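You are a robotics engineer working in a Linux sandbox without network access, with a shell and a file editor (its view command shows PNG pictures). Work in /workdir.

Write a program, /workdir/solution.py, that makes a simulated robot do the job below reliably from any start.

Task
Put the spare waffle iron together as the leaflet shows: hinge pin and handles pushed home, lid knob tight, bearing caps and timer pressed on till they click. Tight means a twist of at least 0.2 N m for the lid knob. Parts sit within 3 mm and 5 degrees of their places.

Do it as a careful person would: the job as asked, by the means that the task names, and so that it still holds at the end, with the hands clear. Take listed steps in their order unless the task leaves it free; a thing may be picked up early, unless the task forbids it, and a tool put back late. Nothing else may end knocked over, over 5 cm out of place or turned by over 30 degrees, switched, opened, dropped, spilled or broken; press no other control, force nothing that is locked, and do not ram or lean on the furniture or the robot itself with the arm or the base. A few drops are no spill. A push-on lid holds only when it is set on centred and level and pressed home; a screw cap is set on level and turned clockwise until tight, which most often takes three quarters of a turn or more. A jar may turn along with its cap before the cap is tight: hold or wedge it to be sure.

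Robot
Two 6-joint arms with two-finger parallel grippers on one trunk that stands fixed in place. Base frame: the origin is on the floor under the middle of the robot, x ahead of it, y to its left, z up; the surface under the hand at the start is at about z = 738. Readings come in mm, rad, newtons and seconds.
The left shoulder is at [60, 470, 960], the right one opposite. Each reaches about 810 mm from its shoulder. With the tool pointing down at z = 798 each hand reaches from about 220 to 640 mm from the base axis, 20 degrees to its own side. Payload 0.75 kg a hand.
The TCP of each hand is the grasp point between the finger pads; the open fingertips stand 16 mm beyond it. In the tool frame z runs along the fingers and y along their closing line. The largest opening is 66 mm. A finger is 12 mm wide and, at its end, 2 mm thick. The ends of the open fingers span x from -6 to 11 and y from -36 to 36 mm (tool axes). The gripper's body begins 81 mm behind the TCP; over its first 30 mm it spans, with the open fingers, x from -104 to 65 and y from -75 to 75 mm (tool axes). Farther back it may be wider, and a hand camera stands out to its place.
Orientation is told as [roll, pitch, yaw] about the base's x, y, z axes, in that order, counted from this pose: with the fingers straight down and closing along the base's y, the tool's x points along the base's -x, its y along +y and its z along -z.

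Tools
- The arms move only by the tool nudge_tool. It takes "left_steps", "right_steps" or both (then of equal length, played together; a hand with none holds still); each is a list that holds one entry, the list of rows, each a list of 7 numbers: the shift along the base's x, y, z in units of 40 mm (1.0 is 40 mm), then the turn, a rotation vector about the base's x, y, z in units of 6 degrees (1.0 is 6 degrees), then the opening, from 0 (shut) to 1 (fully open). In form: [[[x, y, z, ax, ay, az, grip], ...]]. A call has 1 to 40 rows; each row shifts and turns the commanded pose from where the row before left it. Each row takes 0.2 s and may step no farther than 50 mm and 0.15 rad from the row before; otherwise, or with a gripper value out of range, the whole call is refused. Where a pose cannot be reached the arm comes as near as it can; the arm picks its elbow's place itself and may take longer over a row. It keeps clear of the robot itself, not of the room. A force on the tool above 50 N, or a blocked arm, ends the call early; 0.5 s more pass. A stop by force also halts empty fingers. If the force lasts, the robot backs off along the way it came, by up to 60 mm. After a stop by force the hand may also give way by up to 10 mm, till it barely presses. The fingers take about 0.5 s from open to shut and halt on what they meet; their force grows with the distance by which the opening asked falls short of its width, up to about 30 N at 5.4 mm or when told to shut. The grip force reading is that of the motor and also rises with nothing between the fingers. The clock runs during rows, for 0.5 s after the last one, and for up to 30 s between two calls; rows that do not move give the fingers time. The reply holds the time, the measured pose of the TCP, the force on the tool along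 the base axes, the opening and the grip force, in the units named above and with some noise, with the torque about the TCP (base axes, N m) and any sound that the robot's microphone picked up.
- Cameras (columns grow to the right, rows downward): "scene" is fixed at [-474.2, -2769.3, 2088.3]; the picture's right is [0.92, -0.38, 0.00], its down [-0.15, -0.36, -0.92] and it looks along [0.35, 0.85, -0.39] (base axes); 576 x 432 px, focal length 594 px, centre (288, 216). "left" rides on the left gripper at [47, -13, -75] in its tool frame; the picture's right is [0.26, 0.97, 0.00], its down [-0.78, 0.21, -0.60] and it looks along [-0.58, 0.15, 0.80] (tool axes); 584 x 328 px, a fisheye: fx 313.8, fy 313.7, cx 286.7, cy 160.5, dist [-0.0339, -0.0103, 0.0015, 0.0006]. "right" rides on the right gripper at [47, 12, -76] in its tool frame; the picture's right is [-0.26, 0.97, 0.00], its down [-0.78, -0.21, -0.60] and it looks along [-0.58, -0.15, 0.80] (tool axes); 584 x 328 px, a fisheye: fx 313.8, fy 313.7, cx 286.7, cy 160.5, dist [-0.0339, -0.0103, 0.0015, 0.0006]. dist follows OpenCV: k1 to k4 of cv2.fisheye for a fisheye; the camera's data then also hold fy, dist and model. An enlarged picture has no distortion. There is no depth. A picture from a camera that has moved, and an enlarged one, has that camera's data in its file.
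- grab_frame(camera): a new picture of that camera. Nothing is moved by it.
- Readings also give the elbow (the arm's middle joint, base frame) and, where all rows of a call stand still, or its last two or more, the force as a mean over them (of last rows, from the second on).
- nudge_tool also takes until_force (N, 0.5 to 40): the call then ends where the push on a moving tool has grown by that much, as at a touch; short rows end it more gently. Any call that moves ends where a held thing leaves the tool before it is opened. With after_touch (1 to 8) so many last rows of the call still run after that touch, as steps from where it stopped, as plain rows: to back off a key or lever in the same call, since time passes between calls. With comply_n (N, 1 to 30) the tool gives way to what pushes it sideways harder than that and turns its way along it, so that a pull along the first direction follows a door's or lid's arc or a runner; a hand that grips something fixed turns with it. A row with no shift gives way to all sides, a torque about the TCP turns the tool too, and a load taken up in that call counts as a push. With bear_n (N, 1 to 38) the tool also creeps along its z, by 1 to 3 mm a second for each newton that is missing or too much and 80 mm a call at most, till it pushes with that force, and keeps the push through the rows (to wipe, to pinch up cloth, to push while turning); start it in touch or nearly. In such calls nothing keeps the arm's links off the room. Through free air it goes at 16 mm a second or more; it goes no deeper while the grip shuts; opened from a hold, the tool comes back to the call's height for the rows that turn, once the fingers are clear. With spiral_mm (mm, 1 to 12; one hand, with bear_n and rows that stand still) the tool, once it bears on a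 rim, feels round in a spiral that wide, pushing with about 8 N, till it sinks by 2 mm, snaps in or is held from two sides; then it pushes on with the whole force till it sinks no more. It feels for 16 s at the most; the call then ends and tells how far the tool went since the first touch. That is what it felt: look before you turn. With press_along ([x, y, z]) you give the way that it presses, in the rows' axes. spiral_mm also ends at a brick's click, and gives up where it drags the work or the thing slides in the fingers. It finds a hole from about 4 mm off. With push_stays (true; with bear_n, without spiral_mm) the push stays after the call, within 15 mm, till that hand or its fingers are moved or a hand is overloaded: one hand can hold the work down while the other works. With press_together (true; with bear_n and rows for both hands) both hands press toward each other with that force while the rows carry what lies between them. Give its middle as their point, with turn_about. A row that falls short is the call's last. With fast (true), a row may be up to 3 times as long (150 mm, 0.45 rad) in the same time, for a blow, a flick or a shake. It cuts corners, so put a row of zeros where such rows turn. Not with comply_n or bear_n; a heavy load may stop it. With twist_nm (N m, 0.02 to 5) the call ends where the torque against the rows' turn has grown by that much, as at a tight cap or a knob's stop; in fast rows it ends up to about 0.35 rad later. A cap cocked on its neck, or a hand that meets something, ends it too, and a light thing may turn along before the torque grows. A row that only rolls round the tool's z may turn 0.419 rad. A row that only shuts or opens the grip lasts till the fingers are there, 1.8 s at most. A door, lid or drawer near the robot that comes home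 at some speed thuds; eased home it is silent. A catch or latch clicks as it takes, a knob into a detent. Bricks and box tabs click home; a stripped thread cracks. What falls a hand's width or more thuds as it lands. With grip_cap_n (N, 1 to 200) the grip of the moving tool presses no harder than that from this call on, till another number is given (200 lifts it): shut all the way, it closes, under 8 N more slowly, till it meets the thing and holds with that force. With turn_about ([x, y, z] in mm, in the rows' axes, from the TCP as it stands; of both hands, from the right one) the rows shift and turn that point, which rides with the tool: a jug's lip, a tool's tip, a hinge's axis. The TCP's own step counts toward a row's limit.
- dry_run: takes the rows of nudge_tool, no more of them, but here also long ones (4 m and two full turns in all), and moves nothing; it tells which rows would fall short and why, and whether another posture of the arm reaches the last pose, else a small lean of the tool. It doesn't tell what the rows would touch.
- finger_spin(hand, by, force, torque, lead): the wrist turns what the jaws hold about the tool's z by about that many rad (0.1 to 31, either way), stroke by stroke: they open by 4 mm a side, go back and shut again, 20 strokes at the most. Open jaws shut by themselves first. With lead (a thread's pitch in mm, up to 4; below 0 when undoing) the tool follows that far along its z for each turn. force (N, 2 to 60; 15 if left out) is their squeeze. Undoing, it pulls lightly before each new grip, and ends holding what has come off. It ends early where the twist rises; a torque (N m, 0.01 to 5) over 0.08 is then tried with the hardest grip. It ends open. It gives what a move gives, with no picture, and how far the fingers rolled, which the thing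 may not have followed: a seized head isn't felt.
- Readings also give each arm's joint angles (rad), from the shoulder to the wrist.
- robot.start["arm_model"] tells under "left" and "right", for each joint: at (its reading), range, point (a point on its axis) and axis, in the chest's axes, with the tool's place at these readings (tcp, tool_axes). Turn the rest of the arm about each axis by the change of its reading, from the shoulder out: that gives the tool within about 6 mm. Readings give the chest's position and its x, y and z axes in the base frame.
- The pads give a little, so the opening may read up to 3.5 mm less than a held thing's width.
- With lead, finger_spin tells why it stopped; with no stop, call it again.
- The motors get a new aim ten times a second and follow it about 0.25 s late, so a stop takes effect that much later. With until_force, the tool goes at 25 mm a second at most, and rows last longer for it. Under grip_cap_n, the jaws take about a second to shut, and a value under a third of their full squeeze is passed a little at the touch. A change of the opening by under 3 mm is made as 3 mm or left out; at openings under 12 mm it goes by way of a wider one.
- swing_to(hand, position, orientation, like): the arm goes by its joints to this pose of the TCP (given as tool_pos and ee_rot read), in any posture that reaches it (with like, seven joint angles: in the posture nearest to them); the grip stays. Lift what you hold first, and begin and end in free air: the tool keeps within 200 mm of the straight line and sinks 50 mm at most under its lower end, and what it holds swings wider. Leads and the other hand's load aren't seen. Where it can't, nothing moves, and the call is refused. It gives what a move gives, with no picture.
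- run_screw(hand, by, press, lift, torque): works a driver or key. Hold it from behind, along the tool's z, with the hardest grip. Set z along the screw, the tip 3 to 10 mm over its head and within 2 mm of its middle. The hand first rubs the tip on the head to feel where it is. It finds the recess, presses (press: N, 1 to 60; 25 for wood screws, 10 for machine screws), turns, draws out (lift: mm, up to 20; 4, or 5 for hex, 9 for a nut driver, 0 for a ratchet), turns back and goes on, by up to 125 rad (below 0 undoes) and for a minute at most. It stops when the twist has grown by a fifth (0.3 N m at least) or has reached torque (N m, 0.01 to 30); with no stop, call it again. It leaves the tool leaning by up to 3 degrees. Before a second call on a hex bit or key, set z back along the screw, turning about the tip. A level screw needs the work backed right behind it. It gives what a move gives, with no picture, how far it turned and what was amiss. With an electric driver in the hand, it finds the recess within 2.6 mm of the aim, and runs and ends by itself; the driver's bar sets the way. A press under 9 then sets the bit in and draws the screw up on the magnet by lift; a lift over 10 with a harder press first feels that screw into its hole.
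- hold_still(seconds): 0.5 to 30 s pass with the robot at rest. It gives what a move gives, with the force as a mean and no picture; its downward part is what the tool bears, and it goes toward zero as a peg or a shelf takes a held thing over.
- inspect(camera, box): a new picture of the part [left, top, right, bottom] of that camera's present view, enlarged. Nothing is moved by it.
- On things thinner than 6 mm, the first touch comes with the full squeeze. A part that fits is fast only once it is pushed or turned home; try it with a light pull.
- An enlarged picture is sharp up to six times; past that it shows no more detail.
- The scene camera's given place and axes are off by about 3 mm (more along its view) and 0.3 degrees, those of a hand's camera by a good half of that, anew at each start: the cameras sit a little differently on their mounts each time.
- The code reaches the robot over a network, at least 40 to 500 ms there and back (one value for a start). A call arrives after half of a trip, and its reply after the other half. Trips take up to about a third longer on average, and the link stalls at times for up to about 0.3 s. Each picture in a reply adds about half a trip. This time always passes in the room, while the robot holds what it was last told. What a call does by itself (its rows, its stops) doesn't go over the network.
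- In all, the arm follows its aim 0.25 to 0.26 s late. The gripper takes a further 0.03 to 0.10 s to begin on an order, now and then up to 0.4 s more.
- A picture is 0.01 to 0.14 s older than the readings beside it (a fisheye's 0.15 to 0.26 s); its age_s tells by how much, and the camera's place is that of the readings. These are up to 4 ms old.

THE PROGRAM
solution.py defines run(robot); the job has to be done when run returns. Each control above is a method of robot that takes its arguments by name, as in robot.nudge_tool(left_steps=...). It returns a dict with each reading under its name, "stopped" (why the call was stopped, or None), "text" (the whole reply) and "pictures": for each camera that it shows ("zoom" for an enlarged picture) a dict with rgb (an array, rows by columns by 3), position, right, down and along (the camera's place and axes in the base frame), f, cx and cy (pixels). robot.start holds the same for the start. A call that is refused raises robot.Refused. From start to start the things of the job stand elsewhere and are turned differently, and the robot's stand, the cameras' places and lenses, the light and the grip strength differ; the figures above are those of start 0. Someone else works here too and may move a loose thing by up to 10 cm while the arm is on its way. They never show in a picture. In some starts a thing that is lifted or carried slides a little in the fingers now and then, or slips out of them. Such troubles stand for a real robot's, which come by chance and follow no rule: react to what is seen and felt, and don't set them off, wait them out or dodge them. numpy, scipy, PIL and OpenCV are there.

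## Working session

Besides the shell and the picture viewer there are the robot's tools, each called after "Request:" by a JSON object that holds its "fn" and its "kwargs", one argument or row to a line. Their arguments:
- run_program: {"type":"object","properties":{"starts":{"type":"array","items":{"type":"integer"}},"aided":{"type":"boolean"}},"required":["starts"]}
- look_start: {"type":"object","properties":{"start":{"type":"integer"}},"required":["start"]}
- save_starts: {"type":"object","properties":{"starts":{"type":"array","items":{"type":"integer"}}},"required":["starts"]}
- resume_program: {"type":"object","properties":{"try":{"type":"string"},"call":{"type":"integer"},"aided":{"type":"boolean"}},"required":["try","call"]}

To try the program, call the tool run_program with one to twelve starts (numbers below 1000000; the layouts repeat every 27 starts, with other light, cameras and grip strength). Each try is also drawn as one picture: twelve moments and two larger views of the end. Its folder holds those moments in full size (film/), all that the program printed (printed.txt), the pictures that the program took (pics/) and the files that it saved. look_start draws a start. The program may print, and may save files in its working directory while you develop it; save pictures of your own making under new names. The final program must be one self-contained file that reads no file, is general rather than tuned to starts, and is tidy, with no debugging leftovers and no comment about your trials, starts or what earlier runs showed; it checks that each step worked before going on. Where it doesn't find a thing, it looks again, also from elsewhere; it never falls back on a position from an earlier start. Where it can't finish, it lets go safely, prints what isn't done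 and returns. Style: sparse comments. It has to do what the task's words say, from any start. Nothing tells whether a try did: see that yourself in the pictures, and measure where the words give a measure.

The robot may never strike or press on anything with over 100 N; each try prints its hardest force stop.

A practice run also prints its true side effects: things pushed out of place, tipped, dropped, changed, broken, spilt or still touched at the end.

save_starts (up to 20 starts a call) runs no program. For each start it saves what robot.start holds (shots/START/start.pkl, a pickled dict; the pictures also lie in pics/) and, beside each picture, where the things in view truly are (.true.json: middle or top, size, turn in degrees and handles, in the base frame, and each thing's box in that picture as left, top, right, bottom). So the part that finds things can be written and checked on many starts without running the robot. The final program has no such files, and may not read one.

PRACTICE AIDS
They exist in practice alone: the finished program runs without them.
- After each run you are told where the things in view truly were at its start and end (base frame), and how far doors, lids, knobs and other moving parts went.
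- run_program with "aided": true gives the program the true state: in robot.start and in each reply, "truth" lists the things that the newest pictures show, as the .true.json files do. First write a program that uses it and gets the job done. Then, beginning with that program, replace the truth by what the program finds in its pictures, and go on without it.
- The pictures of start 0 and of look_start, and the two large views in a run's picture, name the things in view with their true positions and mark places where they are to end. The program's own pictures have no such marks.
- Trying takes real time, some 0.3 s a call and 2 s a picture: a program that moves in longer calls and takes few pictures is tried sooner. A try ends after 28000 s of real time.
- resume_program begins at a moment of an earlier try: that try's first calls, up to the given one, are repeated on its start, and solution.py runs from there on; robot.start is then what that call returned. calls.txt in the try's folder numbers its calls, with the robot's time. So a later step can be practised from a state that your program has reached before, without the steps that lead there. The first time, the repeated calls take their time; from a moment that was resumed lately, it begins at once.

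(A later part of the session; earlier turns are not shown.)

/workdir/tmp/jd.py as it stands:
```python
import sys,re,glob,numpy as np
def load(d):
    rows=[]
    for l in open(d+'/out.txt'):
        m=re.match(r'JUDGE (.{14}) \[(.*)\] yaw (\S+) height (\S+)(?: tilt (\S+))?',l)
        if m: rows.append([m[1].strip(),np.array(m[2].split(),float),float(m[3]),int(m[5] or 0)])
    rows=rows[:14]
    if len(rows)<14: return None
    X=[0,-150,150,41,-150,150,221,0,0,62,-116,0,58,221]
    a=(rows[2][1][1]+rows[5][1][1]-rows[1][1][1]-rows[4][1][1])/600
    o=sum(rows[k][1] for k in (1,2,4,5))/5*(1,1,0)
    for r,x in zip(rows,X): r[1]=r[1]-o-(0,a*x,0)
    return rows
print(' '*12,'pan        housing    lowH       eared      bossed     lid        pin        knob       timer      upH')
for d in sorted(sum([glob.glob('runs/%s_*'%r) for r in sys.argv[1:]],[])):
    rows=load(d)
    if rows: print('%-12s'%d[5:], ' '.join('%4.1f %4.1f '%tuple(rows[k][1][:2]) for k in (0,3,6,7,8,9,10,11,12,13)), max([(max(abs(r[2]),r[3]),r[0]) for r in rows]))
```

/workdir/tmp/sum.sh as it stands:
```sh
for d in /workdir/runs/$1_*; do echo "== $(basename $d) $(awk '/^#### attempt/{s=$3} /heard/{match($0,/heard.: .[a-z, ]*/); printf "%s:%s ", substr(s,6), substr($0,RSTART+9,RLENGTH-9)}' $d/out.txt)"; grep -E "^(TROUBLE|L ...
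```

Request:
{"fn": "run_program", "kwargs": {
  "starts": [54,63,59,22,17,61,66,70,71,72,74,76],
  "aided": true
}}

```text
start 54: the program ran to its end; ended at 2738 s after 1361 calls; force stops 0; side effects: none; picture: runs/060_start54/film.png
truly, at the start (base frame, mm): waffle iron frame middle [591.0, -114.0, 790.0], turned -84.0 degrees; drip pan middle [762.0, -538.0, 754.0], turned -130.0 degrees; bearing block middle [337.0, -168.0, 758.0], turned -98.0 degrees; bearing block middle [457.0, -283.0, 758.0], turned 61.0 degrees; iron housing middle [337.0, 285.0, 762.0], turned 95.0 degrees; eared waffle grid middle [585.0, 185.0, 750.0], turned -87.0 degrees; bossed waffle grid middle [655.0, 441.0, 767.0], turned -12.0 degrees; iron lid middle [451.0, -560.0, 761.0], turned -77.0 degrees; hinge pin middle [332.0, -308.0, 748.0], turned -157.0 degrees; iron handle middle [393.0, -88.0, 748.0], turned -22.0 degrees; iron handle middle [699.0, -331.0, 748.0], turned -7.0 degrees; bearing cap middle [373.0, 3.0, 756.0], turned -58.0 degrees; bearing cap middle [272.0, -40.0, 756.0], turned 150.0 degrees; lid knob middle [310.0, -113.0, 748.0], turned -140.0 degrees; clip-on timer middle [423.0, -191.0, 748.0], turned -64.0 degrees
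truly, at the end (base frame, mm): waffle iron frame middle [390.0, -141.0, 790.0], turned -86.0 degrees; drip pan middle [390.0, -140.0, 772.0], turned -86.0 degrees; bearing block middle [380.0, 9.0, 850.0], turned 94.0 degrees; iron housing middle [393.0, -181.0, 868.0], turned -86.0 degrees; eared waffle grid middle [389.0, -139.0, 860.0], turned -86.0 degrees; bossed waffle grid middle [389.0, -138.0, 895.0], turned -115.0 degrees; iron lid middle [394.0, -201.0, 896.0], turned -86.0 degrees; hinge pin middle [369.0, -25.0, 883.0], turned -86.0 degrees; iron handle middle [404.0, -360.0, 863.0], turned -86.0 degrees; iron handle middle [405.0, -360.0, 895.0], turned -86.0 degrees; bearing cap middle [400.0, -290.0, 860.0], turned -86.0 degrees; bearing cap middle [380.0, 9.0, 860.0], turned 94.0 degrees; lid knob middle [389.0, -138.0, 919.0], turned 177.0 degrees; clip-on timer middle [394.0, -197.0, 918.0], turned -86.0 degrees
truly, parts that move: high chair tray turns from 0 (shut) to 95 (open) degrees: -0 at the start, -0 to -0 on the way, -0 at the end
Trying again: the hinge pin slipped out.

start 63: the program ran to its end; ended at 2773 s after 1453 calls; force stops 0; side effects: none; picture: runs/060_start63/film.png
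truly, at the start (base frame, mm): waffle iron frame middle [596.0, -82.0, 788.0], turned -95.0 degrees; drip pan middle [670.0, -544.0, 752.0], turned 143.0 degrees; bearing block middle [257.0, -110.0, 756.0], turned 9.0 degrees; bearing block middle [425.0, -63.0, 756.0], turned 155.0 degrees; iron housing middle [377.0, 347.0, 761.0], turned -95.0 degrees; eared waffle grid middle [678.0, 252.0, 749.0], turned -89.0 degrees; bossed waffle grid middle [710.0, 470.0, 765.0], turned -9.0 degrees; iron lid middle [346.0, -464.0, 759.0], turned -94.0 degrees; hinge pin middle [262.0, -194.0, 746.0], turned 176.0 degrees; iron handle middle [640.0, -313.0, 746.0], turned 177.0 degrees; iron handle middle [532.0, -351.0, 746.0], turned 145.0 degrees; bearing cap middle [320.0, -166.0, 754.0], turned 28.0 degrees; bearing cap middle [409.0, 8.0, 754.0], turned 26.0 degrees; lid knob middle [346.0, -43.0, 747.0], turned 52.0 degrees; clip-on timer middle [424.0, -198.0, 746.0], turned 148.0 degrees
truly, at the end (base frame, mm): waffle iron frame middle [357.0, -127.0, 788.0], turned -94.0 degrees; drip pan middle [357.0, -126.0, 770.0], turned -94.0 degrees; bearing block middle [368.0, 23.0, 848.0], turned 86.0 degrees; bearing block middle [348.0, -276.0, 848.0], turned -94.0 degrees; iron housing middle [356.0, -167.0, 867.0], turned -94.0 degrees; eared waffle grid middle [358.0, -125.0, 858.0], turned -93.0 degrees; bossed waffle grid middle [358.0, -124.0, 894.0], turned -75.0 degrees; iron lid middle [354.0, -187.0, 895.0], turned -94.0 degrees; hinge pin middle [352.0, -9.0, 882.0], turned -93.0 degrees; iron handle middle [343.0, -346.0, 893.0], turned -94.0 degrees; iron handle middle [344.0, -347.0, 862.0], turned -94.0 degrees; bearing cap middle [348.0,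 -276.0, 858.0], turned 86.0 degrees; bearing cap middle [367.0, 23.0, 858.0], turned 87.0 degrees; lid knob middle [358.0, -124.0, 917.0], turned 42.0 degrees; clip-on timer middle [354.0, -183.0, 917.0], turned -94.0 degrees
truly, parts that move: high chair tray turns from 0 (shut) to 95 (open) degrees: -0 at the start, -0 to -0 on the way, -0 at the end
Trying again: the drip pan slipped out.
Trying again: the drip pan is not seen against its seat.
Trying again: the drip pan is not where it was.
Trying again: the hands do not both get at the housing.
Trying again: the eared grid slipped out.

start 59: the program ran to its end; ended at 2668 s after 1319 calls; force stops 0; side effects: none; picture: runs/060_start59/film.png
truly, at the start (base frame, mm): waffle iron frame middle [685.0, -141.0, 798.0], turned -92.0 degrees; drip pan middle [765.0, -563.0, 762.0], turned -6.0 degrees; bearing block middle [357.0, -62.0, 766.0], turned -157.0 degrees; bearing block middle [444.0, -127.0, 766.0], turned -57.0 degrees; iron housing middle [442.0, 226.0, 770.0], turned -93.0 degrees; eared waffle grid middle [694.0, 146.0, 758.0], turned -90.0 degrees; bossed waffle grid middle [755.0, 370.0, 775.0], turned -108.0 degrees; iron lid middle [437.0, -549.0, 769.0], turned -90.0 degrees; hinge pin middle [369.0, -215.0, 756.0], turned 131.0 degrees; iron handle middle [525.0, -297.0, 756.0], turned -90.0 degrees; iron handle middle [592.0, -437.0, 756.0], turned 3.0 degrees; bearing cap middle [455.0, -61.0, 764.0], turned 82.0 degrees; bearing cap middle [367.0, -131.0, 764.0], turned -114.0 degrees; lid knob middle [442.0, -187.0, 756.0], turned 5.0 degrees; clip-on timer middle [730.0, -376.0, 756.0], turned -122.0 degrees
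truly, at the end (base frame, mm): waffle iron frame middle [438.0, -133.0, 798.0], turned -93.0 degrees; drip pan middle [437.0, -133.0, 780.0], turned 87.0 degrees; iron housing middle [436.0, -173.0, 876.0], turned -93.0 degrees; eared waffle grid middle [438.0, -131.0, 868.0], turned -92.0 degrees; bossed waffle grid middle [438.0, -131.0, 904.0], turned -141.0 degrees; iron lid middle [434.0, -194.0, 905.0], turned -93.0 degrees; hinge pin middle [431.0, -15.0, 892.0], turned -93.0 degrees; iron handle middle [427.0, -353.0, 872.0], turned -93.0 degrees; iron handle middle [425.0, -352.0, 903.0], turned -93.0 degrees; bearing cap middle [445.0, 17.0, 868.0], turned 87.0 degrees; bearing cap middle [430.0, -283.0, 868.0], turned -93.0 degrees; clip-on timer middle [434.0, -190.0, 927.0], turned -93.0 degrees
truly, parts that move: high chair tray turns from 0 (shut) to 95 (open) degrees: -0 at the start, -0 to -0 on the way, -0 at the end
Trying again: the drip pan is too far out to be lifted.
Trying again: the bossed grid is too far out to be lifted.

start 22: the program ran to its end; ended at 2228 s after 1244 calls; force stops 0; side effects: none; picture: runs/060_start22/film.png
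truly, at the start (base frame, mm): waffle iron frame middle [615.0, -151.0, 801.0], turned -91.0 degrees; drip pan middle [694.0, -622.0, 765.0], turned -114.0 degrees; bearing block middle [449.0, -39.0, 769.0], turned -43.0 degrees; bearing block middle [348.0, -273.0, 769.0], turned 32.0 degrees; iron housing middle [387.0, 245.0, 774.0], turned -87.0 degrees; eared waffle grid middle [632.0, 145.0, 762.0], turned -91.0 degrees; bossed waffle grid middle [646.0, 377.0, 778.0], turned 116.0 degrees; iron lid middle [374.0, -553.0, 772.0], turned -90.0 degrees; hinge pin middle [374.0, -323.0, 759.0], turned 90.0 degrees; iron handle middle [643.0, -410.0, 759.0], turned -27.0 degrees; iron handle middle [554.0, -407.0, 759.0], turned -80.0 degrees; bearing cap middle [391.0, -21.0, 767.0], turned -13.0 degrees; bearing cap middle [458.0, -249.0, 767.0], turned 138.0 degrees; lid knob middle [284.0, -186.0, 760.0], turned -87.0 degrees; clip-on timer middle [377.0, -204.0, 759.0], turned 120.0 degrees
truly, at the end (base frame, mm): waffle iron frame middle [378.0, -133.0, 801.0], turned -91.0 degrees; drip pan middle [378.0, -133.0, 783.0], turned -91.0 degrees; bearing block middle [376.0, -283.0, 861.0], turned -91.0 degrees; bearing block middle [379.0, 17.0, 861.0], turned 89.0 degrees; iron housing middle [377.0, -173.0, 880.0], turned -91.0 degrees; eared waffle grid middle [378.0, -131.0, 871.0], turned -90.0 degrees; bossed waffle grid middle [377.0, -131.0, 907.0], turned 38.0 degrees; iron lid middle [377.0, -194.0, 908.0], turned -91.0 degrees; hinge pin middle [366.0, -16.0, 895.0], turned -90.0 degrees; iron handle middle [374.0, -352.0, 906.0], turned -91.0 degrees; iron handle middle [375.0, -353.0, 875.0], turned -91.0 degrees; bearing cap middle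 [380.0, 17.0, 871.0], turned 90.0 degrees; bearing cap middle [376.0, -283.0, 871.0], turned -90.0 degrees; lid knob middle [377.0, -131.0, 930.0], turned -116.0 degrees; clip-on timer middle [377.0, -189.0, 930.0], turned -91.0 degrees
truly, parts that move: high chair tray turns from 0 (shut) to 95 (open) degrees: -0 at the start, -0 to -0 on the way, -0 at the end

start 17: the program ran to its end; ended at 2201 s after 1224 calls; force stops 0; side effects: none; picture: runs/060_start17/film.png
truly, at the start (base frame, mm): waffle iron frame middle [630.0, -215.0, 793.0], turned -89.0 degrees; drip pan middle [704.0, -694.0, 757.0], turned 119.0 degrees; bearing block middle [378.0, -106.0, 761.0], turned -138.0 degrees; bearing block middle [425.0, -229.0, 761.0], turned 94.0 degrees; iron housing middle [363.0, 165.0, 766.0], turned -86.0 degrees; eared waffle grid middle [617.0, 94.0, 754.0], turned -86.0 degrees; bossed waffle grid middle [688.0, 318.0, 770.0], turned 93.0 degrees; iron lid middle [441.0, -627.0, 764.0], turned -83.0 degrees; hinge pin middle [295.0, -229.0, 751.0], turned 173.0 degrees; iron handle middle [436.0, -340.0, 751.0], turned -78.0 degrees; iron handle middle [735.0, -517.0, 751.0], turned -169.0 degrees; bearing cap middle [458.0, -95.0, 759.0], turned -76.0 degrees; bearing cap middle [361.0, -220.0, 759.0], turned -116.0 degrees; lid knob middle [448.0, -159.0, 752.0], turned -20.0 degrees; clip-on timer middle [595.0, -491.0, 751.0], turned -56.0 degrees
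truly, at the end (base frame, mm): waffle iron frame middle [360.0, -138.0, 793.0], turned -93.0 degrees; drip pan middle [360.0, -138.0, 775.0], turned 87.0 degrees; bearing block middle [367.0, 13.0, 853.0], turned 87.0 degrees; bearing block middle [354.0, -287.0, 853.0], turned -93.0 degrees; iron housing middle [359.0, -177.0, 872.0], turned -93.0 degrees; eared waffle grid middle [361.0, -136.0, 864.0], turned -92.0 degrees; bossed waffle grid middle [360.0, -135.0, 899.0], turned 40.0 degrees; iron lid middle [358.0, -198.0, 900.0], turned -92.0 degrees; hinge pin middle [352.0, -20.0, 887.0], turned -92.0 degrees; iron handle middle [351.0, -358.0, 867.0], turned -92.0 degrees; iron handle middle [352.0, -357.0, 899.0], turned -92.0 degrees; bearing cap middle [353.0, -287.0, 864.0], turned -92.0 degrees; bearing cap middle [367.0, 12.0, 864.0], turned -92.0 degrees; lid knob middle [360.0, -135.0, 923.0], turned -27.0 degrees; clip-on timer middle [358.0, -194.0, 922.0], turned -92.0 degrees
truly, parts that move: high chair tray turns from 0 (shut) to 95 (open) degrees: -0 at the start, -0 to -0 on the way, -0 at the end
Trying again: the bearing cap is not where it was.
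Trying again: the eared grid slipped out.

start 61: the program ran to its end; ended at 2768 s after 1400 calls; force stops 0; side effects: none; picture: runs/060_start61/film.png
truly, at the start (base frame, mm): waffle iron frame middle [626.0, -63.0, 789.0], turned -88.0 degrees; drip pan middle [749.0, -523.0, 753.0], turned 115.0 degrees; bearing block middle [473.0, 48.0, 757.0], turned 44.0 degrees; bearing block middle [476.0, -40.0, 757.0], turned -113.0 degrees; iron housing middle [381.0, 319.0, 761.0], turned -92.0 degrees; eared waffle grid middle [633.0, 212.0, 749.0], turned -89.0 degrees; bossed waffle grid middle [725.0, 408.0, 766.0], turned 0.0 degrees; iron lid middle [420.0, -496.0, 760.0], turned -90.0 degrees; hinge pin middle [323.0, -167.0, 747.0], turned -9.0 degrees; iron handle middle [411.0, -219.0, 747.0], turned 132.0 degrees; iron handle middle [581.0, -342.0, 747.0], turned -41.0 degrees; bearing cap middle [345.0, 5.0, 755.0], turned -80.0 degrees; bearing cap middle [374.0, -58.0, 755.0], turned 144.0 degrees; lid knob middle [281.0, 52.0, 747.0], turned -7.0 degrees; clip-on timer middle [434.0, -140.0, 747.0], turned -72.0 degrees
truly, at the end (base frame, mm): waffle iron frame middle [376.0, -129.0, 789.0], turned -92.0 degrees; drip pan middle [375.0, -128.0, 771.0], turned -92.0 degrees; bearing block middle [381.0, 21.0, 849.0], turned -92.0 degrees; bearing block middle [371.0, -279.0, 849.0], turned 88.0 degrees; iron housing middle [375.0, -169.0, 867.0], turned -92.0 degrees; eared waffle grid middle [376.0, -128.0, 859.0], turned -92.0 degrees; bossed waffle grid middle [377.0, -128.0, 895.0], turned -53.0 degrees; iron lid middle [374.0, -190.0, 896.0], turned -92.0 degrees; hinge pin middle [367.0, -12.0, 882.0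], turned -91.0 degrees; iron handle middle [369.0, -349.0, 863.0], turned -92.0 degrees; iron handle middle [370.0, -349.0, 894.0], turned -92.0 degrees; bearing cap middle [371.0, -279.0, 859.0], turned -91.0 degrees; bearing cap middle [381.0, 21.0, 859.0], turned -92.0 degrees; lid knob middle [377.0, -128.0, 918.0], turned -22.0 degrees; clip-on timer middle [374.0, -186.0, 919.0], turned -92.0 degrees
truly, parts that move: high chair tray turns from 0 (shut) to 95 (open) degrees: -0 at the start, -0 to -0 on the way, -0 at the end
Trying again: the drip pan is not where it was.
Trying again: the hands do not reach with the eared grid.
Trying again: the hands do not reach with the eared grid.

start 66: the program ran to its end; ended at 2400 s after 1249 calls; force stops 0; side effects: none; picture: runs/060_start66/film.png
truly, at the start (base frame, mm): waffle iron frame middle [589.0, -144.0, 799.0], turned -88.0 degrees; drip pan middle [749.0, -562.0, 763.0], turned -166.0 degrees; bearing block middle [378.0, -48.0, 767.0], turned 10.0 degrees; bearing block middle [435.0, -47.0, 767.0], turned 151.0 degrees; iron housing middle [359.0, 249.0, 771.0], turned -89.0 degrees; eared waffle grid middle [603.0, 139.0, 759.0], turned -89.0 degrees; bossed waffle grid middle [649.0, 350.0, 776.0], turned 77.0 degrees; iron lid middle [402.0, -597.0, 770.0], turned -89.0 degrees; hinge pin middle [386.0, -212.0, 757.0], turned -64.0 degrees; iron handle middle [655.0, -377.0, 757.0], turned 126.0 degrees; iron handle middle [537.0, -350.0, 757.0], turned 175.0 degrees; bearing cap middle [313.0, -5.0, 765.0], turned -103.0 degrees; bearing cap middle [375.0, -141.0, 765.0], turned -90.0 degrees; lid knob middle [296.0, -170.0, 757.0], turned 34.0 degrees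; clip-on timer middle [438.0, -332.0, 757.0], turned -130.0 degrees
truly, at the end (base frame, mm): waffle iron frame middle [381.0, -132.0, 799.0], turned -87.0 degrees; drip pan middle [380.0, -132.0, 781.0], turned -87.0 degrees; bearing block middle [374.0, 18.0, 859.0], turned -87.0 degrees; iron housing middle [383.0, -172.0, 877.0], turned -88.0 degrees; eared waffle grid middle [381.0, -131.0, 869.0], turned -88.0 degrees; bossed waffle grid middle [381.0, -131.0, 904.0], turned 13.0 degrees; iron lid middle [383.0, -194.0, 905.0], turned -87.0 degrees; hinge pin middle [363.0, -16.0, 892.0], turned -88.0 degrees; iron handle middle [390.0, -353.0, 904.0], turned -87.0 degrees; iron handle middle [391.0, -352.0, 872.0], turned -87.0 degrees; bearing cap middle [374.0, 18.0, 869.0], turned -87.0 degrees; bearing cap middle [387.0, -282.0, 869.0], turned -87.0 degrees; clip-on timer middle [383.0, -190.0, 929.0], turned -88.0 degrees
truly, parts that move: high chair tray turns from 0 (shut) to 95 (open) degrees: -0 at the start, -0 to -0 on the way, -0 at the end

start 70: the program ran to its end; ended at 2651 s after 1507 calls; force stops 0; side effects: none; picture: runs/060_start70/film.png
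truly, at the start (base frame, mm): waffle iron frame middle [616.0, -162.0, 799.0], turned -94.0 degrees; drip pan middle [598.0, -672.0, 763.0], turned -3.0 degrees; bearing block middle [408.0, -106.0, 767.0], turned 27.0 degrees; bearing block middle [337.0, -53.0, 767.0], turned -94.0 degrees; iron housing middle [391.0, 234.0, 771.0], turned -96.0 degrees; eared waffle grid middle [636.0, 134.0, 759.0], turned -93.0 degrees; bossed waffle grid middle [756.0, 351.0, 776.0], turned 146.0 degrees; iron lid middle [350.0, -552.0, 770.0], turned -92.0 degrees; hinge pin middle [434.0, -305.0, 757.0], turned -112.0 degrees; iron handle middle [507.0, -428.0, 757.0], turned -63.0 degrees; iron handle middle [664.0, -429.0, 757.0], turned 78.0 degrees; bearing cap middle [325.0, -242.0, 765.0], turned 76.0 degrees; bearing cap middle [340.0, -106.0, 765.0], turned -103.0 degrees; lid knob middle [311.0, -162.0, 757.0], turned -68.0 degrees; clip-on timer middle [386.0, -179.0, 757.0], turned 143.0 degrees
truly, at the end (base frame, mm): waffle iron frame middle [381.0, -128.0, 799.0], turned -92.0 degrees; drip pan middle [380.0, -129.0, 781.0], turned 88.0 degrees; bearing block middle [386.0, 22.0, 859.0], turned -92.0 degrees; iron housing middle [380.0, -168.0, 877.0], turned -92.0 degrees; eared waffle grid middle [382.0, -127.0, 869.0], turned -92.0 degrees; bossed waffle grid middle [382.0, -127.0, 905.0], turned 94.0 degrees; iron lid middle [379.0, -190.0, 906.0], turned -92.0 degrees; hinge pin middle [372.0, -11.0, 893.0], turned -92.0 degrees; iron handle middle [375.0, -349.0, 873.0], turned -92.0 degrees; iron handle middle [375.0, -348.0, 904.0], turned -92.0 degrees; bearing cap middle [377.0, -278.0, 869.0], turned 88.0 degrees; bearing cap middle [386.0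, 22.0, 869.0], turned 89.0 degrees; lid knob middle [382.0, -127.0, 928.0], turned -67.0 degrees; clip-on timer middle [380.0, -185.0, 928.0], turned -92.0 degrees
truly, parts that move: high chair tray turns from 0 (shut) to 95 (open) degrees: -0 at the start, -0 to -0 on the way, -0 at the end
Trying again: the hands do not both get at the eared grid.
Trying again: the bossed grid is too far out to be lifted.
Trying again: the bossed grid is too far out to be lifted.

start 71: the program ran to its end; ended at 2595 s after 1247 calls; force stops 0; side effects: none; picture: runs/060_start71/film.png
truly, at the start (base frame, mm): waffle iron frame middle [630.0, -215.0, 793.0], turned -89.0 degrees; drip pan middle [704.0, -694.0, 757.0], turned 119.0 degrees; bearing block middle [378.0, -106.0, 761.0], turned -138.0 degrees; bearing block middle [425.0, -229.0, 761.0], turned 94.0 degrees; iron housing middle [363.0, 165.0, 766.0], turned -86.0 degrees; eared waffle grid middle [617.0, 94.0, 754.0], turned -86.0 degrees; bossed waffle grid middle [688.0, 318.0, 770.0], turned 93.0 degrees; iron lid middle [441.0, -627.0, 764.0], turned -83.0 degrees; hinge pin middle [295.0, -229.0, 751.0], turned 173.0 degrees; iron handle middle [436.0, -340.0, 751.0], turned -78.0 degrees; iron handle middle [735.0, -517.0, 751.0], turned -169.0 degrees; bearing cap middle [458.0, -95.0, 759.0], turned -76.0 degrees; bearing cap middle [361.0, -220.0, 759.0], turned -116.0 degrees; lid knob middle [448.0, -159.0, 752.0], turned -20.0 degrees; clip-on timer middle [595.0, -491.0, 751.0], turned -56.0 degrees
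truly, at the end (base frame, mm): waffle iron frame middle [367.0, -128.0, 793.0], turned -91.0 degrees; drip pan middle [367.0, -127.0, 775.0], turned 89.0 degrees; bearing block middle [371.0, 22.0, 853.0], turned -92.0 degrees; bearing block middle [363.0, -278.0, 853.0], turned 89.0 degrees; iron housing middle [367.0, -168.0, 872.0], turned -91.0 degrees; eared waffle grid middle [368.0, -126.0, 864.0], turned -92.0 degrees; bossed waffle grid middle [368.0, -126.0, 899.0], turned 40.0 degrees; iron lid middle [366.0, -189.0, 900.0], turned -91.0 degrees; hinge pin middle [357.0, -11.0, 887.0], turned -91.0 degrees; iron handle middle [362.0, -348.0, 867.0], turned -92.0 degrees; iron handle middle [362.0, -348.0, 899.0], turned -91.0 degrees; bearing cap middle [363.0, -278.0, 864.0], turned -91.0 degrees; bearing cap middle [371.0, 22.0, 864.0], turned 88.0 degrees; lid knob middle [368.0, -126.0, 923.0], turned -41.0 degrees; clip-on timer middle [366.0, -185.0, 922.0], turned -91.0 degrees
truly, parts that move: high chair tray turns from 0 (shut) to 95 (open) degrees: -0 at the start, -0 to -0 on the way, -0 at the end
Trying again: the fingers missed the lid knob.
Trying again: the lid knob is not where it was.

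start 72: the program ran to its end; ended at 1390 s after 662 calls; force stops 0; side effects: none; picture: runs/060_start72/film.png
truly, at the start (base frame, mm): waffle iron frame middle [599.0, -189.0, 785.0], turned -95.0 degrees; drip pan middle [669.0, -645.0, 749.0], turned -51.0 degrees; bearing block middle [437.0, -125.0, 753.0], turned -71.0 degrees; bearing block middle [383.0, -76.0, 753.0], turned -163.0 degrees; iron housing middle [380.0, 204.0, 758.0], turned -94.0 degrees; eared waffle grid middle [621.0, 95.0, 746.0], turned -96.0 degrees; bossed waffle grid middle [696.0, 302.0, 762.0], turned -8.0 degrees; iron lid middle [359.0, -578.0, 756.0], turned -92.0 degrees; hinge pin middle [400.0, -207.0, 743.0], turned -51.0 degrees; iron handle middle [270.0, -289.0, 743.0], turned -43.0 degrees; iron handle middle [532.0, -427.0, 743.0], turned 164.0 degrees; bearing cap middle [352.0, -319.0, 751.0], turned -11.0 degrees; bearing cap middle [306.0, -73.0, 751.0], turned 163.0 degrees; lid knob middle [310.0, -142.0, 744.0], turned -134.0 degrees; clip-on timer middle [424.0, -303.0, 743.0], turned -154.0 degrees
truly, at the end (base frame, mm): waffle iron frame middle [343.0, -130.0, 785.0], turned -96.0 degrees; drip pan middle [422.0, -129.0, 772.0], turned 82.0 degrees; bearing block middle [292.0, -635.0, 753.0], turned -95.0 degrees; bearing block middle [498.0, -704.0, 753.0], turned 55.0 degrees; iron housing middle [388.0, 242.0, 758.0], turned -127.0 degrees; eared waffle grid middle [621.0, 95.0, 746.0], turned -96.0 degrees; bossed waffle grid middle [696.0, 302.0, 762.0], turned -8.0 degrees; iron lid middle [359.0, -578.0, 756.0], turned -92.0 degrees; hinge pin middle [446.0, -729.0, 743.0], turned -124.0 degrees; iron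 handle middle [288.0, -706.0, 743.0], turned -35.0 degrees; iron handle middle [532.0, -427.0, 743.0], turned 164.0 degrees; bearing cap middle [505.0, -494.0, 751.0], turned -4.0 degrees; bearing cap middle [400.0, 135.0, 751.0], turned 84.0 degrees; lid knob middle [452.0, -400.0, 744.0], turned -152.0 degrees; clip-on timer middle [440.0, -649.0, 743.0], turned 146.0 degrees
Trying again: the drip pan slipped out.
Trying again: the drip pan does not sit in its place.
Trying again: the fingers missed the drip pan.
Trying again: the fingers missed the drip pan.
Trying again: the drip pan is not where it was.

start 74: the program ran to its end; ended at 1763 s after 941 calls; force stops 0; side effects: none; picture: runs/060_start74/film.png
truly, at the start (base frame, mm): waffle iron frame middle [599.0, -130.0, 791.0], turned -99.0 degrees; drip pan middle [609.0, -583.0, 755.0], turned -131.0 degrees; bearing block middle [303.0, -196.0, 759.0], turned -36.0 degrees; bearing block middle [413.0, -4.0, 759.0], turned 95.0 degrees; iron housing middle [398.0, 265.0, 763.0], turned -96.0 degrees; eared waffle grid middle [674.0, 191.0, 751.0], turned 84.0 degrees; bossed waffle grid middle [723.0, 400.0, 768.0], turned 159.0 degrees; iron lid middle [321.0, -485.0, 762.0], turned -94.0 degrees; hinge pin middle [386.0, -192.0, 749.0], turned 86.0 degrees; iron handle middle [385.0, -259.0, 749.0], turned -14.0 degrees; iron handle middle [614.0, -380.0, 749.0], turned -29.0 degrees; bearing cap middle [306.0, 8.0, 757.0], turned -61.0 degrees; bearing cap middle [387.0, -104.0, 757.0], turned -99.0 degrees; lid knob middle [298.0, -72.0, 749.0], turned 51.0 degrees; clip-on timer middle [453.0, -85.0, 749.0], turned -98.0 degrees
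truly, at the end (base frame, mm): waffle iron frame middle [344.0, -132.0, 791.0], turned -99.0 degrees; drip pan middle [344.0, -131.0, 773.0], turned -99.0 degrees; bearing block middle [322.0, -280.0, 851.0], turned -99.0 degrees; iron housing middle [338.0, -171.0, 869.0], turned -98.0 degrees; eared waffle grid middle [396.0, 168.0, 751.0], turned 121.0 degrees; bossed waffle grid middle [723.0, 400.0, 768.0], turned 159.0 degrees; iron lid middle [321.0, -512.0, 762.0], turned -95.0 degrees; hinge pin middle [427.0, -649.0, 749.0], turned 83.0 degrees; iron handle middle [312.0, -349.0, 865.0], turned -99.0 degrees; iron handle middle [614.0, -380.0, 749.0], turned -29.0 degrees; bearing cap middle [367.0, 17.0, 861.0], turned -99.0 degrees; bearing cap middle [321.0, -280.0, 861.0], turned -98.0 degrees; lid knob middle [452.0, -358.0, 749.0], turned 16.0 degrees; clip-on timer middle [497.0, -455.0, 749.0], turned 171.0 degrees
Trying again: the bearing cap is not where it was.
Trying again: the hands do not reach with the eared grid.
Trying again: the hands do not reach with the eared grid.
Trying again: the hands do not reach with the eared grid.
Trying again: the hands do not reach with the eared grid.
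Trying again: the hands do not reach with the eared grid.

start 76: the program ran to its end; ended at 2131 s after 1207 calls; force stops 0; side effects: none; picture: runs/060_start76/film.png
truly, at the start (base frame, mm): waffle iron frame middle [615.0, -151.0, 801.0], turned -91.0 degrees; drip pan middle [694.0, -622.0, 765.0], turned -114.0 degrees; bearing block middle [449.0, -39.0, 769.0], turned -43.0 degrees; bearing block middle [347.0, -273.0, 769.0], turned 32.0 degrees; iron housing middle [387.0, 245.0, 774.0], turned -87.0 degrees; eared waffle grid middle [632.0, 145.0, 762.0], turned -91.0 degrees; bossed waffle grid middle [646.0, 377.0, 778.0], turned 116.0 degrees; iron lid middle [374.0, -553.0, 772.0], turned -90.0 degrees; hinge pin middle [373.0, -323.0, 759.0], turned 90.0 degrees; iron handle middle [642.0, -411.0, 759.0], turned -27.0 degrees; iron handle middle [554.0, -408.0, 759.0], turned -80.0 degrees; bearing cap middle [391.0, -21.0, 767.0], turned -13.0 degrees; bearing cap middle [457.0, -249.0, 767.0], turned 138.0 degrees; lid knob middle [284.0, -186.0, 760.0], turned -87.0 degrees; clip-on timer middle [377.0, -204.0, 759.0], turned 120.0 degrees
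truly, at the end (base frame, mm): waffle iron frame middle [371.0, -130.0, 801.0], turned -91.0 degrees; drip pan middle [370.0, -130.0, 783.0], turned -90.0 degrees; bearing block middle [373.0, 20.0, 861.0], turned -91.0 degrees; bearing block middle [368.0, -280.0, 861.0], turned 89.0 degrees; iron housing middle [370.0, -171.0, 880.0], turned -91.0 degrees; eared waffle grid middle [370.0, -130.0, 871.0], turned -90.0 degrees; bossed waffle grid middle [370.0, -129.0, 907.0], turned 106.0 degrees; iron lid middle [369.0, -192.0, 908.0], turned -91.0 degrees; hinge pin middle [359.0, -14.0, 895.0], turned -90.0 degrees; iron handle middle [367.0, -350.0, 906.0], turned -91.0 degrees; iron handle middle [368.0, -351.0, 875.0], turned -91.0 degrees; bearing cap middle [368.0, -280.0, 871.0], turned 89.0 degrees; bearing cap middle [373.0, 20.0, 871.0], turned -91.0 degrees; lid knob middle [370.0, -129.0, 930.0], turned -89.0 degrees; clip-on timer middle [369.0, -187.0, 930.0], turned -91.0 degrees
truly, parts that move: high chair tray turns from 0 (shut) to 95 (open) degrees: -0 at the start, -0 to -0 on the way, -0 at the end
Trying again: the fingers missed the hinge pin.
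Trying again: the hinge pin has moved.
```

```bash
cd /workdir; bash tmp/sum.sh 060 | grep -v "^==.*zzz" | cut -c1-150; python tmp/jd.py 060
```

```text
== 060_start17 4:snap 5:snap 12:snap 
LOST c67 hinge pin
LOST c181 bearing cap
TROUBLE c181 the bearing cap is not where it was | prepare park shift_to take take reach_for sight
TROUBLE c726 the eared grid slipped out | fit_eared stage_eared slide glide send send
== 060_start22 4:snap 5:snap 12:snap 
== 060_start54 4:snap 5:snap 12:snap 
TROUBLE c122 the hinge pin slipped out | prepare park shift_to set_down make_way travel send send
LOST c122 hinge pin
== 060_start59 4:snap 5:snap 12:snap 
LOST c71 hinge pin
TROUBLE c340 the drip pan is too far out to be lifted | fit_pan lay_on install fetch relay shift_to take take lift slide_nearer
TROUBLE c823 the bossed grid is too far out to be lifted | fit_bossed reach_across take take lift slide_nearer
== 060_start61 4:snap 5:snap 12:snap 
LOST c446 drip pan
TROUBLE c446 the drip pan is not where it was | fit_pan lay_on install fetch take take reach_for sight
TROUBLE c874 the hands do not reach with the eared grid | fit_eared bring_by_both lower_by_both carry
TROUBLE c906 the hands do not reach with the eared grid | fit_eared bring_by_both carry
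== 060_start63 4:snap 5:snap 12:snap 
LOST c81 eared grid
TROUBLE c371 the drip pan slipped out | fit_pan lay_on install line_up make_way travel send send
LOST c371 drip pan
TROUBLE c397 the drip pan is not seen against its seat | fit_pan lay_on install line_up study
LOST c461 drip pan
TROUBLE c461 the drip pan is not where it was | fit_pan lay_on install fetch take take reach_for sight
LOST c467 handle
TROUBLE c658 the hands do not both get at the housing | fit_housing bring_by_both
TROUBLE c984 the eared grid slipped out | fit_eared bring_by_both carry send send
== 060_start66 4:snap 5:snap 12:snap 
== 060_start70 4:snap 5:snap 12:snap 
TROUBLE c727 the hands do not both get at the eared grid | fit_eared bring_by_both
TROUBLE c833 the bossed grid is too far out to be lifted | fit_bossed reach_across take take lift slide_nearer
TROUBLE c848 the bossed grid is too far out to be lifted | fit_bossed reach_across take take lift slide_nearer
== 060_start71 4:snap 5:snap 12:snap 
LOST c105 hinge pin
TROUBLE c237 the fingers missed the lid knob | prepare park shift_to take take grasp
LOST c239 lid knob
TROUBLE c239 the lid knob is not where it was | prepare park shift_to take take reach_for sight
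== 060_start72 0:thud 
TROUBLE c400 the drip pan slipped out | fit_pan lay_on install line_up make_way travel send send
TROUBLE c407 the drip pan does not sit in its place | fit_pan insist
TROUBLE c422 the fingers missed the drip pan | fit_pan lay_on install fetch take take grasp
TROUBLE c434 the fingers missed the drip pan | fit_pan lay_on install fetch take take grasp
LOST c438 drip pan
TROUBLE c438 the drip pan is not where it was | fit_pan lay_on install fetch take take reach_for sight
LOST c543 lid
LOST c543 housing
LOST c543 eared grid
LOST c543 bossed grid
TROUBLE c661 Missing('not found: drip pan | survey
Traceback (most recent call last):
FAILED
== 060_start74 4:snap 5:snap 
LOST c210 bearing cap
TROUBLE c210 the bearing cap is not where it was | prepare park shift_to take take reach_for sight
TROUBLE c795 the hands do not reach with the eared grid | fit_eared bring_by_both carry
TROUBLE c823 the hands do not reach with the eared grid | fit_eared bring_by_both carry
TROUBLE c853 the hands do not reach with the eared grid | fit_eared bring_by_both carry
TROUBLE c881 the hands do not reach with the eared grid | fit_eared bring_by_both carry
TROUBLE c909 the hands do not reach with the eared grid | fit_eared bring_by_both carry
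TROUBLE c938 the hands do not reach with the eared grid | fit_eared bring_by_both carry
Traceback (most recent call last):
FAILED
== 060_start76 4:snap 5:snap 12:snap 
TROUBLE c122 the fingers missed the hinge pin | prepare park shift_to take take grasp
TROUBLE c124 the hinge pin has moved | prepare park shift_to take take reach_for
             pan        housing    lowH       eared      bossed     lid        pin        knob       timer      upH
060_start17   0.2 -0.2  -1.8  0.8  -0.6  1.9  -1.8  0.7  -2.8 -0.3  -2.3  0.8  -1.2 -1.1  -2.8 -0.3  -1.5  0.6  -1.7  2.9  (1.0, 'timer')
060_start22   0.0 -0.2  -1.0 -0.4  -1.0  1.0  -2.0 -0.2  -2.0 -1.2  -1.5 -0.0  -0.8 -1.4  -2.0 -1.2  -1.7 -0.1  -2.0 -0.0  (1.0, 'hinge pin')
060_start54   1.0 -0.1  -0.9  0.2  -1.6 -1.3  -2.1 -0.9  -3.1 -0.8  -2.4 -0.2  -1.2  0.1  -3.1 -0.8  -1.6  0.1  -1.5 -0.3  (1, 'hinge pin')
060_start59  -0.0 -1.3  -1.0 -0.1  -0.8  0.8  -2.1 -0.4  -2.1 -0.4  -1.4 -1.0  -1.5 -0.8  -2.1 -0.4  -0.7 -1.2  -1.7 -1.2  (1, 'hinge pin')
060_start61  -0.9 -0.9  -1.0  0.5  -0.9  0.6  -1.0  0.1  -1.0  1.1  -1.4  0.2  -0.6  0.1  -1.0  1.1  -0.7  0.0  -0.9  1.6  (1.0, 'hinge pin')
060_start63  -1.1 -0.1  -1.2  1.8  -0.8  2.4  -2.2  0.9  -3.2  0.8  -2.6  1.2  -1.5 -0.2  -3.2  0.8  -1.8  0.9  -1.7  1.3  (1.0, 'hinge pin')
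060_start66   0.1  0.3  -0.9 -1.1  -0.7 -3.6  -1.0 -0.7  -1.0 -0.7  -0.4 -2.4  -0.7  1.1  -1.0 -0.7   0.3 -2.1   0.2 -4.7  (2, 'hinge pin')
060_start70  -1.2  1.0  -1.2  0.4  -0.1  1.7  -1.2  1.0  -1.2  1.0  -0.7  0.2  -0.8 -0.1  -1.2  1.0  -0.9  1.0  -1.1  1.7  (1, 'hinge pin')
060_start71   1.0 -0.5  -1.0 -0.0  -0.9 -2.7  -2.0  0.4  -2.0  0.4  -1.5 -0.8  -0.8  0.9  -2.0  0.4  -0.7 -0.8  -0.9 -2.7  (1, 'hinge pin')
060_start72  -227.4 32.0  -633.8 -52.2  -162.9 110.4  -471.0 206.5  -684.7 259.5  163.2 -1.3  482.9 164.5  39.0 90.2  230.1 87.8  -162.9 110.4  (118.0, 'timer')
060_start74   0.9  0.5  -1.7  0.7  -1.8  3.4  -304.6  4.8  -584.9 291.5  316.3 37.3  613.5 175.4  206.2 142.4  237.2 202.2  -1.8  3.4  (178.0, 'hinge pin')
060_start76  -0.0  1.0   0.0 -0.3   0.0  0.9   0.0 -1.0  -1.0 -1.0  -0.5 -0.9   0.2 -1.0  -1.0 -1.0  -0.7 -1.0  -1.0 -0.2  (1.0, 'hinge pin')
```

```bash
cd /workdir; cat src/l_pair.py
```

```text
# ---------------------------------------------------------------- parts that take both hands

OVER = 56
BOTH_GRIPS = {HOUSING: (grips_at((-116, 0, 40), EY, 55, play=5.5), grips_at((232, 0, 22), EY, 14.6, play=10)),
              EARED: ([g for g in every_grip(EARED) if apply(g.T, PAD)[1] > 35],
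                      [g for g in every_grip(EARED) if apply(g.T, PAD)[1] < -100])}


def passing(poses, step):
    """The poses on a way through the given ones."""
    found = []
    for A, B in zip(poses, poses[1:]):
        far, turned = gap(A, B)
        n = int(max(far, 300 * turned) / step) + 1
        found += [blend(A, B, (k + 1) / n) for k in range(n)]
    return found


def level_with(T, B):
    return shifted(T, (B - T)[2, 3] * EZ)


class Pair(Fitter):
    def plan_both(self, seat, start, rooms=None):
        """The handiest (cost, left grip, right grip) to bring a part from start to its seat, or None."""
        least, rooms = 0.5 if rooms else -2.0, rooms or [Room(self, arm, False, [seat.part]) for arm in self.arms]
        way = [start, level_with(start, seat.pose(OVER))]
        way += passing([way[1], seat.pose(OVER)], 110) + [seat.pose(seat.short)]
        options = []
        for arm, room, grips in list(zip(self.arms, rooms, BOTH_GRIPS[seat.kind]))[::-1]:
            options.insert(0, [])
            rated = [(g.cost + self.worst_stance(arm, [T @ g.T for T in way], seat.kind.weight / 2), g) for g in grips]
            for cost, g in sorted(rated, key=lambda r: r[0]):
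                if cost < np.inf and len(options[0]) < 5 and arm.joints(start @ g.T @ pose(-55 * EZ)) is not None:
                    first, last = (room.clearance(arm.joints(T @ g.T), g.opening)
                                   for T in (start, seat.pose(seat.short + 3)))
                    if first > least and last > 0.5:
                        cost += max(0, 9 - first) / 12 + max(0, 3 - first) / 4
                        options[0].append((cost, g, apply(g.T, hand_points(g.opening))))
            if not options[0]:
                return None
        pairs = [(a + b, left, right) for a, left, P in options[0] for b, right, Q in options[1]
                 if nearest(cKDTree(P), Q, 50).min() > 48]
        return min(pairs, key=lambda p: p[0], default=None)

    def better_places(self, seat, places):
        """Those poses on the table from which both hands take a part clearly more easily than from where it lies."""
        if seat.part.parent is not self.table:
            return []
        now = self.plan_both(seat, seat.part.pose())
        rooms = [Room(self, arm, False, [seat.part] + self.loose_small()) for arm in self.arms]
        plans = [(self.plan_both(seat, self.table.pose() @ T, rooms), T) for T in places]
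        better = [(plan[0], T) for plan, T in plans if plan and (not now or plan[0] < now[0] - 0.6)]
        return sorted(better, key=lambda p: p[0])

    def stage_housing(self, seat):
        places = self.better_places(seat, [T for _, T in sorted(self.housing_places(), key=lambda p: p[0])[:72:3]])
        if places:
            self.move_large(self.housing, self.left, places)

    def free_way(self, part, goal, room):
        """Stops by which a flat part gets over the table to goal, or None."""
        start, dice, rim = part.pose(), self.belief.dice, part.kind.coarse
        rim = rim[np.linalg.norm(rim[:, :2], axis=1) > 84]
        spare = lambda stops: nearest(room.things, [apply(T, rim) for T in passing([start] + stops, 15)], 22).min(1)
        best = np.inf, [shifted(blend(start, goal, k / 4), (0, 40, 0)) for k in (1, 2, 3)] + [goal]
        for k in range(450):
            stops, step = list(best[1]), dice.randn(4) * (40, 40, 0, 0.4) * dice.rand()
            stops[k % 3] = stops[k % 3] @ flat(*step)
            best = min(best, (np.sum(1 + np.maximum(0, 22 - spare(stops)) ** 3 / 80), stops), key=lambda b: b[0])
        return best[1] if spare(best[1]).min() > max(3, 8 - 2 * self.tries) else None

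    def plan_slide(self, part, goal, room):
        """A grip and the stops by which the left hand draws a part over the table to goal, or None."""
        arm, start = self.left, part.pose()
        stops = self.free_way(part, min(alike(part.kind, goal), key=lambda T: gap(T, start)[1]), room)
        poses = [start] + passing([start] + (stops or []), 25)
        rated = [(g.cost + self.worst_stance(arm, [start @ g.T @ pose(-55 * EZ)] + [T @ g.T for T in poses]), g)
                 for g in every_grip(part.kind) if stops]
        for cost, grip in sorted(rated, key=lambda r: r[0]):
            if cost < np.inf and all(room.clearance(arm.joints(T @ grip.T), grip.opening) > 3 for T in poses):
                return grip, stops
        return None

    def slide(self, arm, part, grip, stops):
        self.reach_for(arm, part, grip)
        self.grasp(arm, part, grip)
        arm.borne, arm.borne_at, arm.touching = part.kind.weight / 4, PAD, None
        try:
            for T in passing([part.pose()] + stops, 90):
                self.glide(arm, shifted(T, 5 * EZ) @ inv(part.local), 8)
            arm.touching = self.table
            self.advance(arm, lambda: stops[-1] @ inv(part.local), -EZ, 4.0, 2.0)
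        finally:
            local = self.laid_like(part, UPRIGHT)
            self.let_go(arm, self.table, local, lying(local, 2.0, 2.0))
        self.sight(arm, part)

    def stage_eared(self, seat):
        """Draws the grid to the frame's front left corner, where the right hand gets at one of its ears."""
        part, corner = seat.part, apply(self.frame.local, (-270, -20, 0))
        places = [T for turn in (25, 40, 55) for _, T in sorted(
            self.spots(part, [flat(0, 0, 0, turn * DEG)], 14, self.loose_small()),
            key=lambda spot: np.linalg.norm(spot[1][:3, 3] - corner))[:40:4]]
        self.face_right(part)
        room = Room(self, self.left, False, [part] + self.loose_small())
        for _, T in self.better_places(seat, places):
            if plan := self.plan_slide(part, self.table.pose() @ T, room):
                swept = [apply(B, EARED.coarse) for B in passing([part.pose()] + plan[1], 25)]
                self.clear_spot(np.vstack(swept + [apply(T, 1.25 * EARED.coarse)]))
                self.slide(self.left, part, *plan)
                return self.face_right(part)

    def face_right(self, part):
        """Both ears are alike; the one that the right hand takes counts as the front one."""
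        if part.pose()[:2, 1] @ (1, 0.5) < 0:
            part.put(part.parent, part.local @ flat(0, 0, 0, np.pi), spread(1.5, 1.5, 0.5, 0.3, 0.3, 1.5))

    def holders(self, part):
        return [arm for arm in self.arms if arm.held is part and arm.has_hold()]

    def carry(self, part, goals, step):
        """Moves a part through some poses with the hands that hold it."""
        arms, now, helper = self.holders(part), part.pose(), self.other(part.parent)
        poses = passing([now] + goals, step)
        paths = {arm: [arm.joints(T @ inv(now) @ arm.pose(), 0.0) for T in poses] for arm in arms}
        if any(q is None for path in paths.values() for q in path):
            raise Trouble(f"the hands do not reach with the {part.kind.name}")
        pad = lambda arm: apply(inv(part.pose()) @ arm.pose(), PAD)
        pivot, was = pad(part.parent), pad(helper)
        if not self.send({arm: arm.rows(path) + arm.still(2) for arm, path in paths.items()}):
            raise Trouble(f"the hands were stopped with the {part.kind.name}")
        for arm in arms:
            if arm.touching is None:
                arm.learn()
        if helper in arms:
            turn = np.cross(unit(was - pivot), unit(pad(helper) - pivot))
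            part.local = part.local @ pose(pivot, rot(turn)) @ pose(-pivot)

    def study_by_both(self, part, much=1.0):
        if len(self.holders(part)) < 2:
            raise Trouble(f"the {part.kind.name} slipped out")
        pivot = pose(apply(inv(part.local), PAD))
        doubt = lambda k: part.loosen(seen_from(pivot, spread(0.8, 0.6, 0.8, 1.0, 0.5, 0.3) * k * k))
        doubt(much)
        for arm in self.arms:
            view = self.picture(arm)
            self.search(view, [part], doubt)
            self.measure_work(view)

    def lower_by_both(self, seat):
        part = seat.part
        for k in range(4):
            for out in (12, 5, 3):
                self.study_by_both(part)
                self.carry(part, [seat.pose(seat.depth + out)], 4)
            for arm in self.arms:
                arm.touching = seat.base
            for out in [*range(seat.depth, int(seat.short) - 1, -3)] + [-2] * (not seat.short):
                sway = [shifted(seat.pose(out + 2), 0.8 * k * seat.across(a)) for a in range(7) if k and out > 3]
                self.carry(part, sway + [seat.pose(out)], 2)
            self.unsettle()
            self.study_by_both(part)
            self.report(seat)
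            if seat.out() < 1.5 * seat.short + 2.5 and seat.turned() < 4:
                return
            self.carry(part, [seat.pose(seat.depth + 12)], 4)
            for arm in self.arms:
                arm.touching = None
        raise Trouble(f"the {part.kind.name} does not go in")

    def share_load(self, part):
        levers = [np.linalg.norm(apply(part.pose(), part.kind.centre) - arm.pose()[:3, 3]) for arm in self.arms]
        for arm, lever in zip(self.arms, levers[::-1]):
            arm.held, arm.slipped, arm.touching = part, False, None
            arm.borne, arm.borne_at = part.kind.weight * lever / sum(levers), PAD

    def bring_by_both(self, seat, lead):
        """Lifts a part over the posts and lowers it into its seat; lead is the hand with the firmer grip."""
        part, start = seat.part, (seat.part.parent, seat.part.local)
        plan = self.plan_both(seat, part.pose())
        if plan is None:
            raise Trouble(f"the hands do not both get at the {part.kind.name}")
        for arm, arm.hold in zip(self.arms, plan[1:]):
            self.reach_for(arm, part, arm.hold)
        for arm in self.arms:
            arm.grip = 0.0
        self.send({arm: arm.still(5) for arm in self.arms})
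        part.put(lead, inv(lead.pose()) @ part.pose(), spread(1, 1, 0.5, 1, 0.5, 0.5))
        self.share_load(part)
        try:
            if len(self.holders(part)) < 2:
                raise Trouble(f"the fingers missed the {part.kind.name}")
            self.carry(part, [shifted(part.pose(), 25 * EZ)], 5)
            self.study_by_both(part, 2)
            self.carry(part, [level_with(start[0].pose() @ start[1], seat.pose(OVER)), seat.pose(OVER)], 11)
            self.lower_by_both(seat)
        except Trouble:
            self.bring_down(seat, start)
            raise

    def bring_down(self, seat, start):
        """Ends a carry that has gone wrong: back at its start if that can be, else where the part is."""
        part, ends = seat.part, [start, (seat.base, seat.local)]
        holders, over_start = self.holders(part), level_with(start[0].pose() @ start[1], seat.pose(OVER))
        below = [end for end in ends if np.linalg.norm((end[0].pose() @ end[1] - part.pose())[:2, 3]) < 20]
        end = None
        try:
            if len(holders) == 1:
                part.put(holders[0], inv(holders[0].pose()) @ part.pose(), spread(1, 1, 1, 1, 1, 1))
                self.leave(self.other(holders[0]))
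                if not below:
                    self.catch_again(part, holders[0])
            if len(self.holders(part)) == 2 and not (below and below[0] is start):
                self.carry(part, [level_with(part.pose(), over_start), over_start], 8)
                below = [start]
            if holders:
                self.carry(part, [below[0][0].pose() @ below[0][1]], 5)
                end = below[0]
        finally:
            if end is None:
                for arm in self.holders(part):
                    low = shifted(self.table.pose(), 30 * EZ)
                    self.advance(arm, lambda: level_with(arm.pose(), low), -EZ, 3.0, step=8.0)
            self.release_by_both(part, *(end or (self.table, self.laid_like(part, UPRIGHT))))
            if end is None:
                self.lose(part)
                self.dropped.append(part.kind)

    def catch_again(self, part, holder):
        """Takes hold again of the end that has slipped from one hand, and lifts it as it was."""
        arm, level, held, fits = self.other(holder), part.pose(), part.local, []
        holder.touching = part
        views = [self.picture(eye) for eye in self.arms]
        for angle in np.arange(-48, 49, 4) * DEG:
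            local = pose(PAD, ry(angle)) @ pose(-PAD) @ held
            cov = seen_from(inv(local) @ pose(PAD), spread(2, 1, 2, 2, 2.5, 2))
            part.put(holder, local, cov)
            if part.centre()[2] < apply(level, part.shape.middle)[2] + 1:
                found = [self.expect(view, part).best(self.belief.dice) for view in views]
                fits.append((sum(max(0, f.worth() - 0.35) * min(f.shown, 120) for f in found), local, cov))
        part.put(holder, *max(fits, key=lambda f: f[0])[1:])
        if not any([self.measure(view, part) for view in views]):
            raise Trouble(f"the {part.kind.name} hangs out of sight")
        _, arm.hold = self.handiest([arm], part, BOTH_GRIPS[part.kind][self.arms.index(arm)], [level])
        self.reach_for(arm, part, arm.hold)
        self.set_grip(arm, 0)
        self.share_load(part)
        if not arm.has_hold():
            raise Trouble(f"the fingers missed the {part.kind.name}")
        self.carry(part, [level], 5)

    def leave(self, arm):
        arm.held, arm.borne = None, 0.0
        self.relax(arm)
        self.draw_back(arm, arm.hold.opening)

    def release_by_both(self, part, base, local):
        arms = [arm for arm in self.arms if arm.held is part]
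        part.put(base, local, spread(2, 2, 2, 2, 1, 1))
        part.fitted = base is not self.table
        for arm in arms:
            arm.borne, arm.held, arm.touching = 0.0, None, part
        self.relax(*arms)
        for arm in arms:
            arm.grip = arm.hold.opening / 66
        self.send({arm: arm.still(4) for arm in arms})
        for arm in arms:
            self.draw_back(arm, arm.hold.opening)
```

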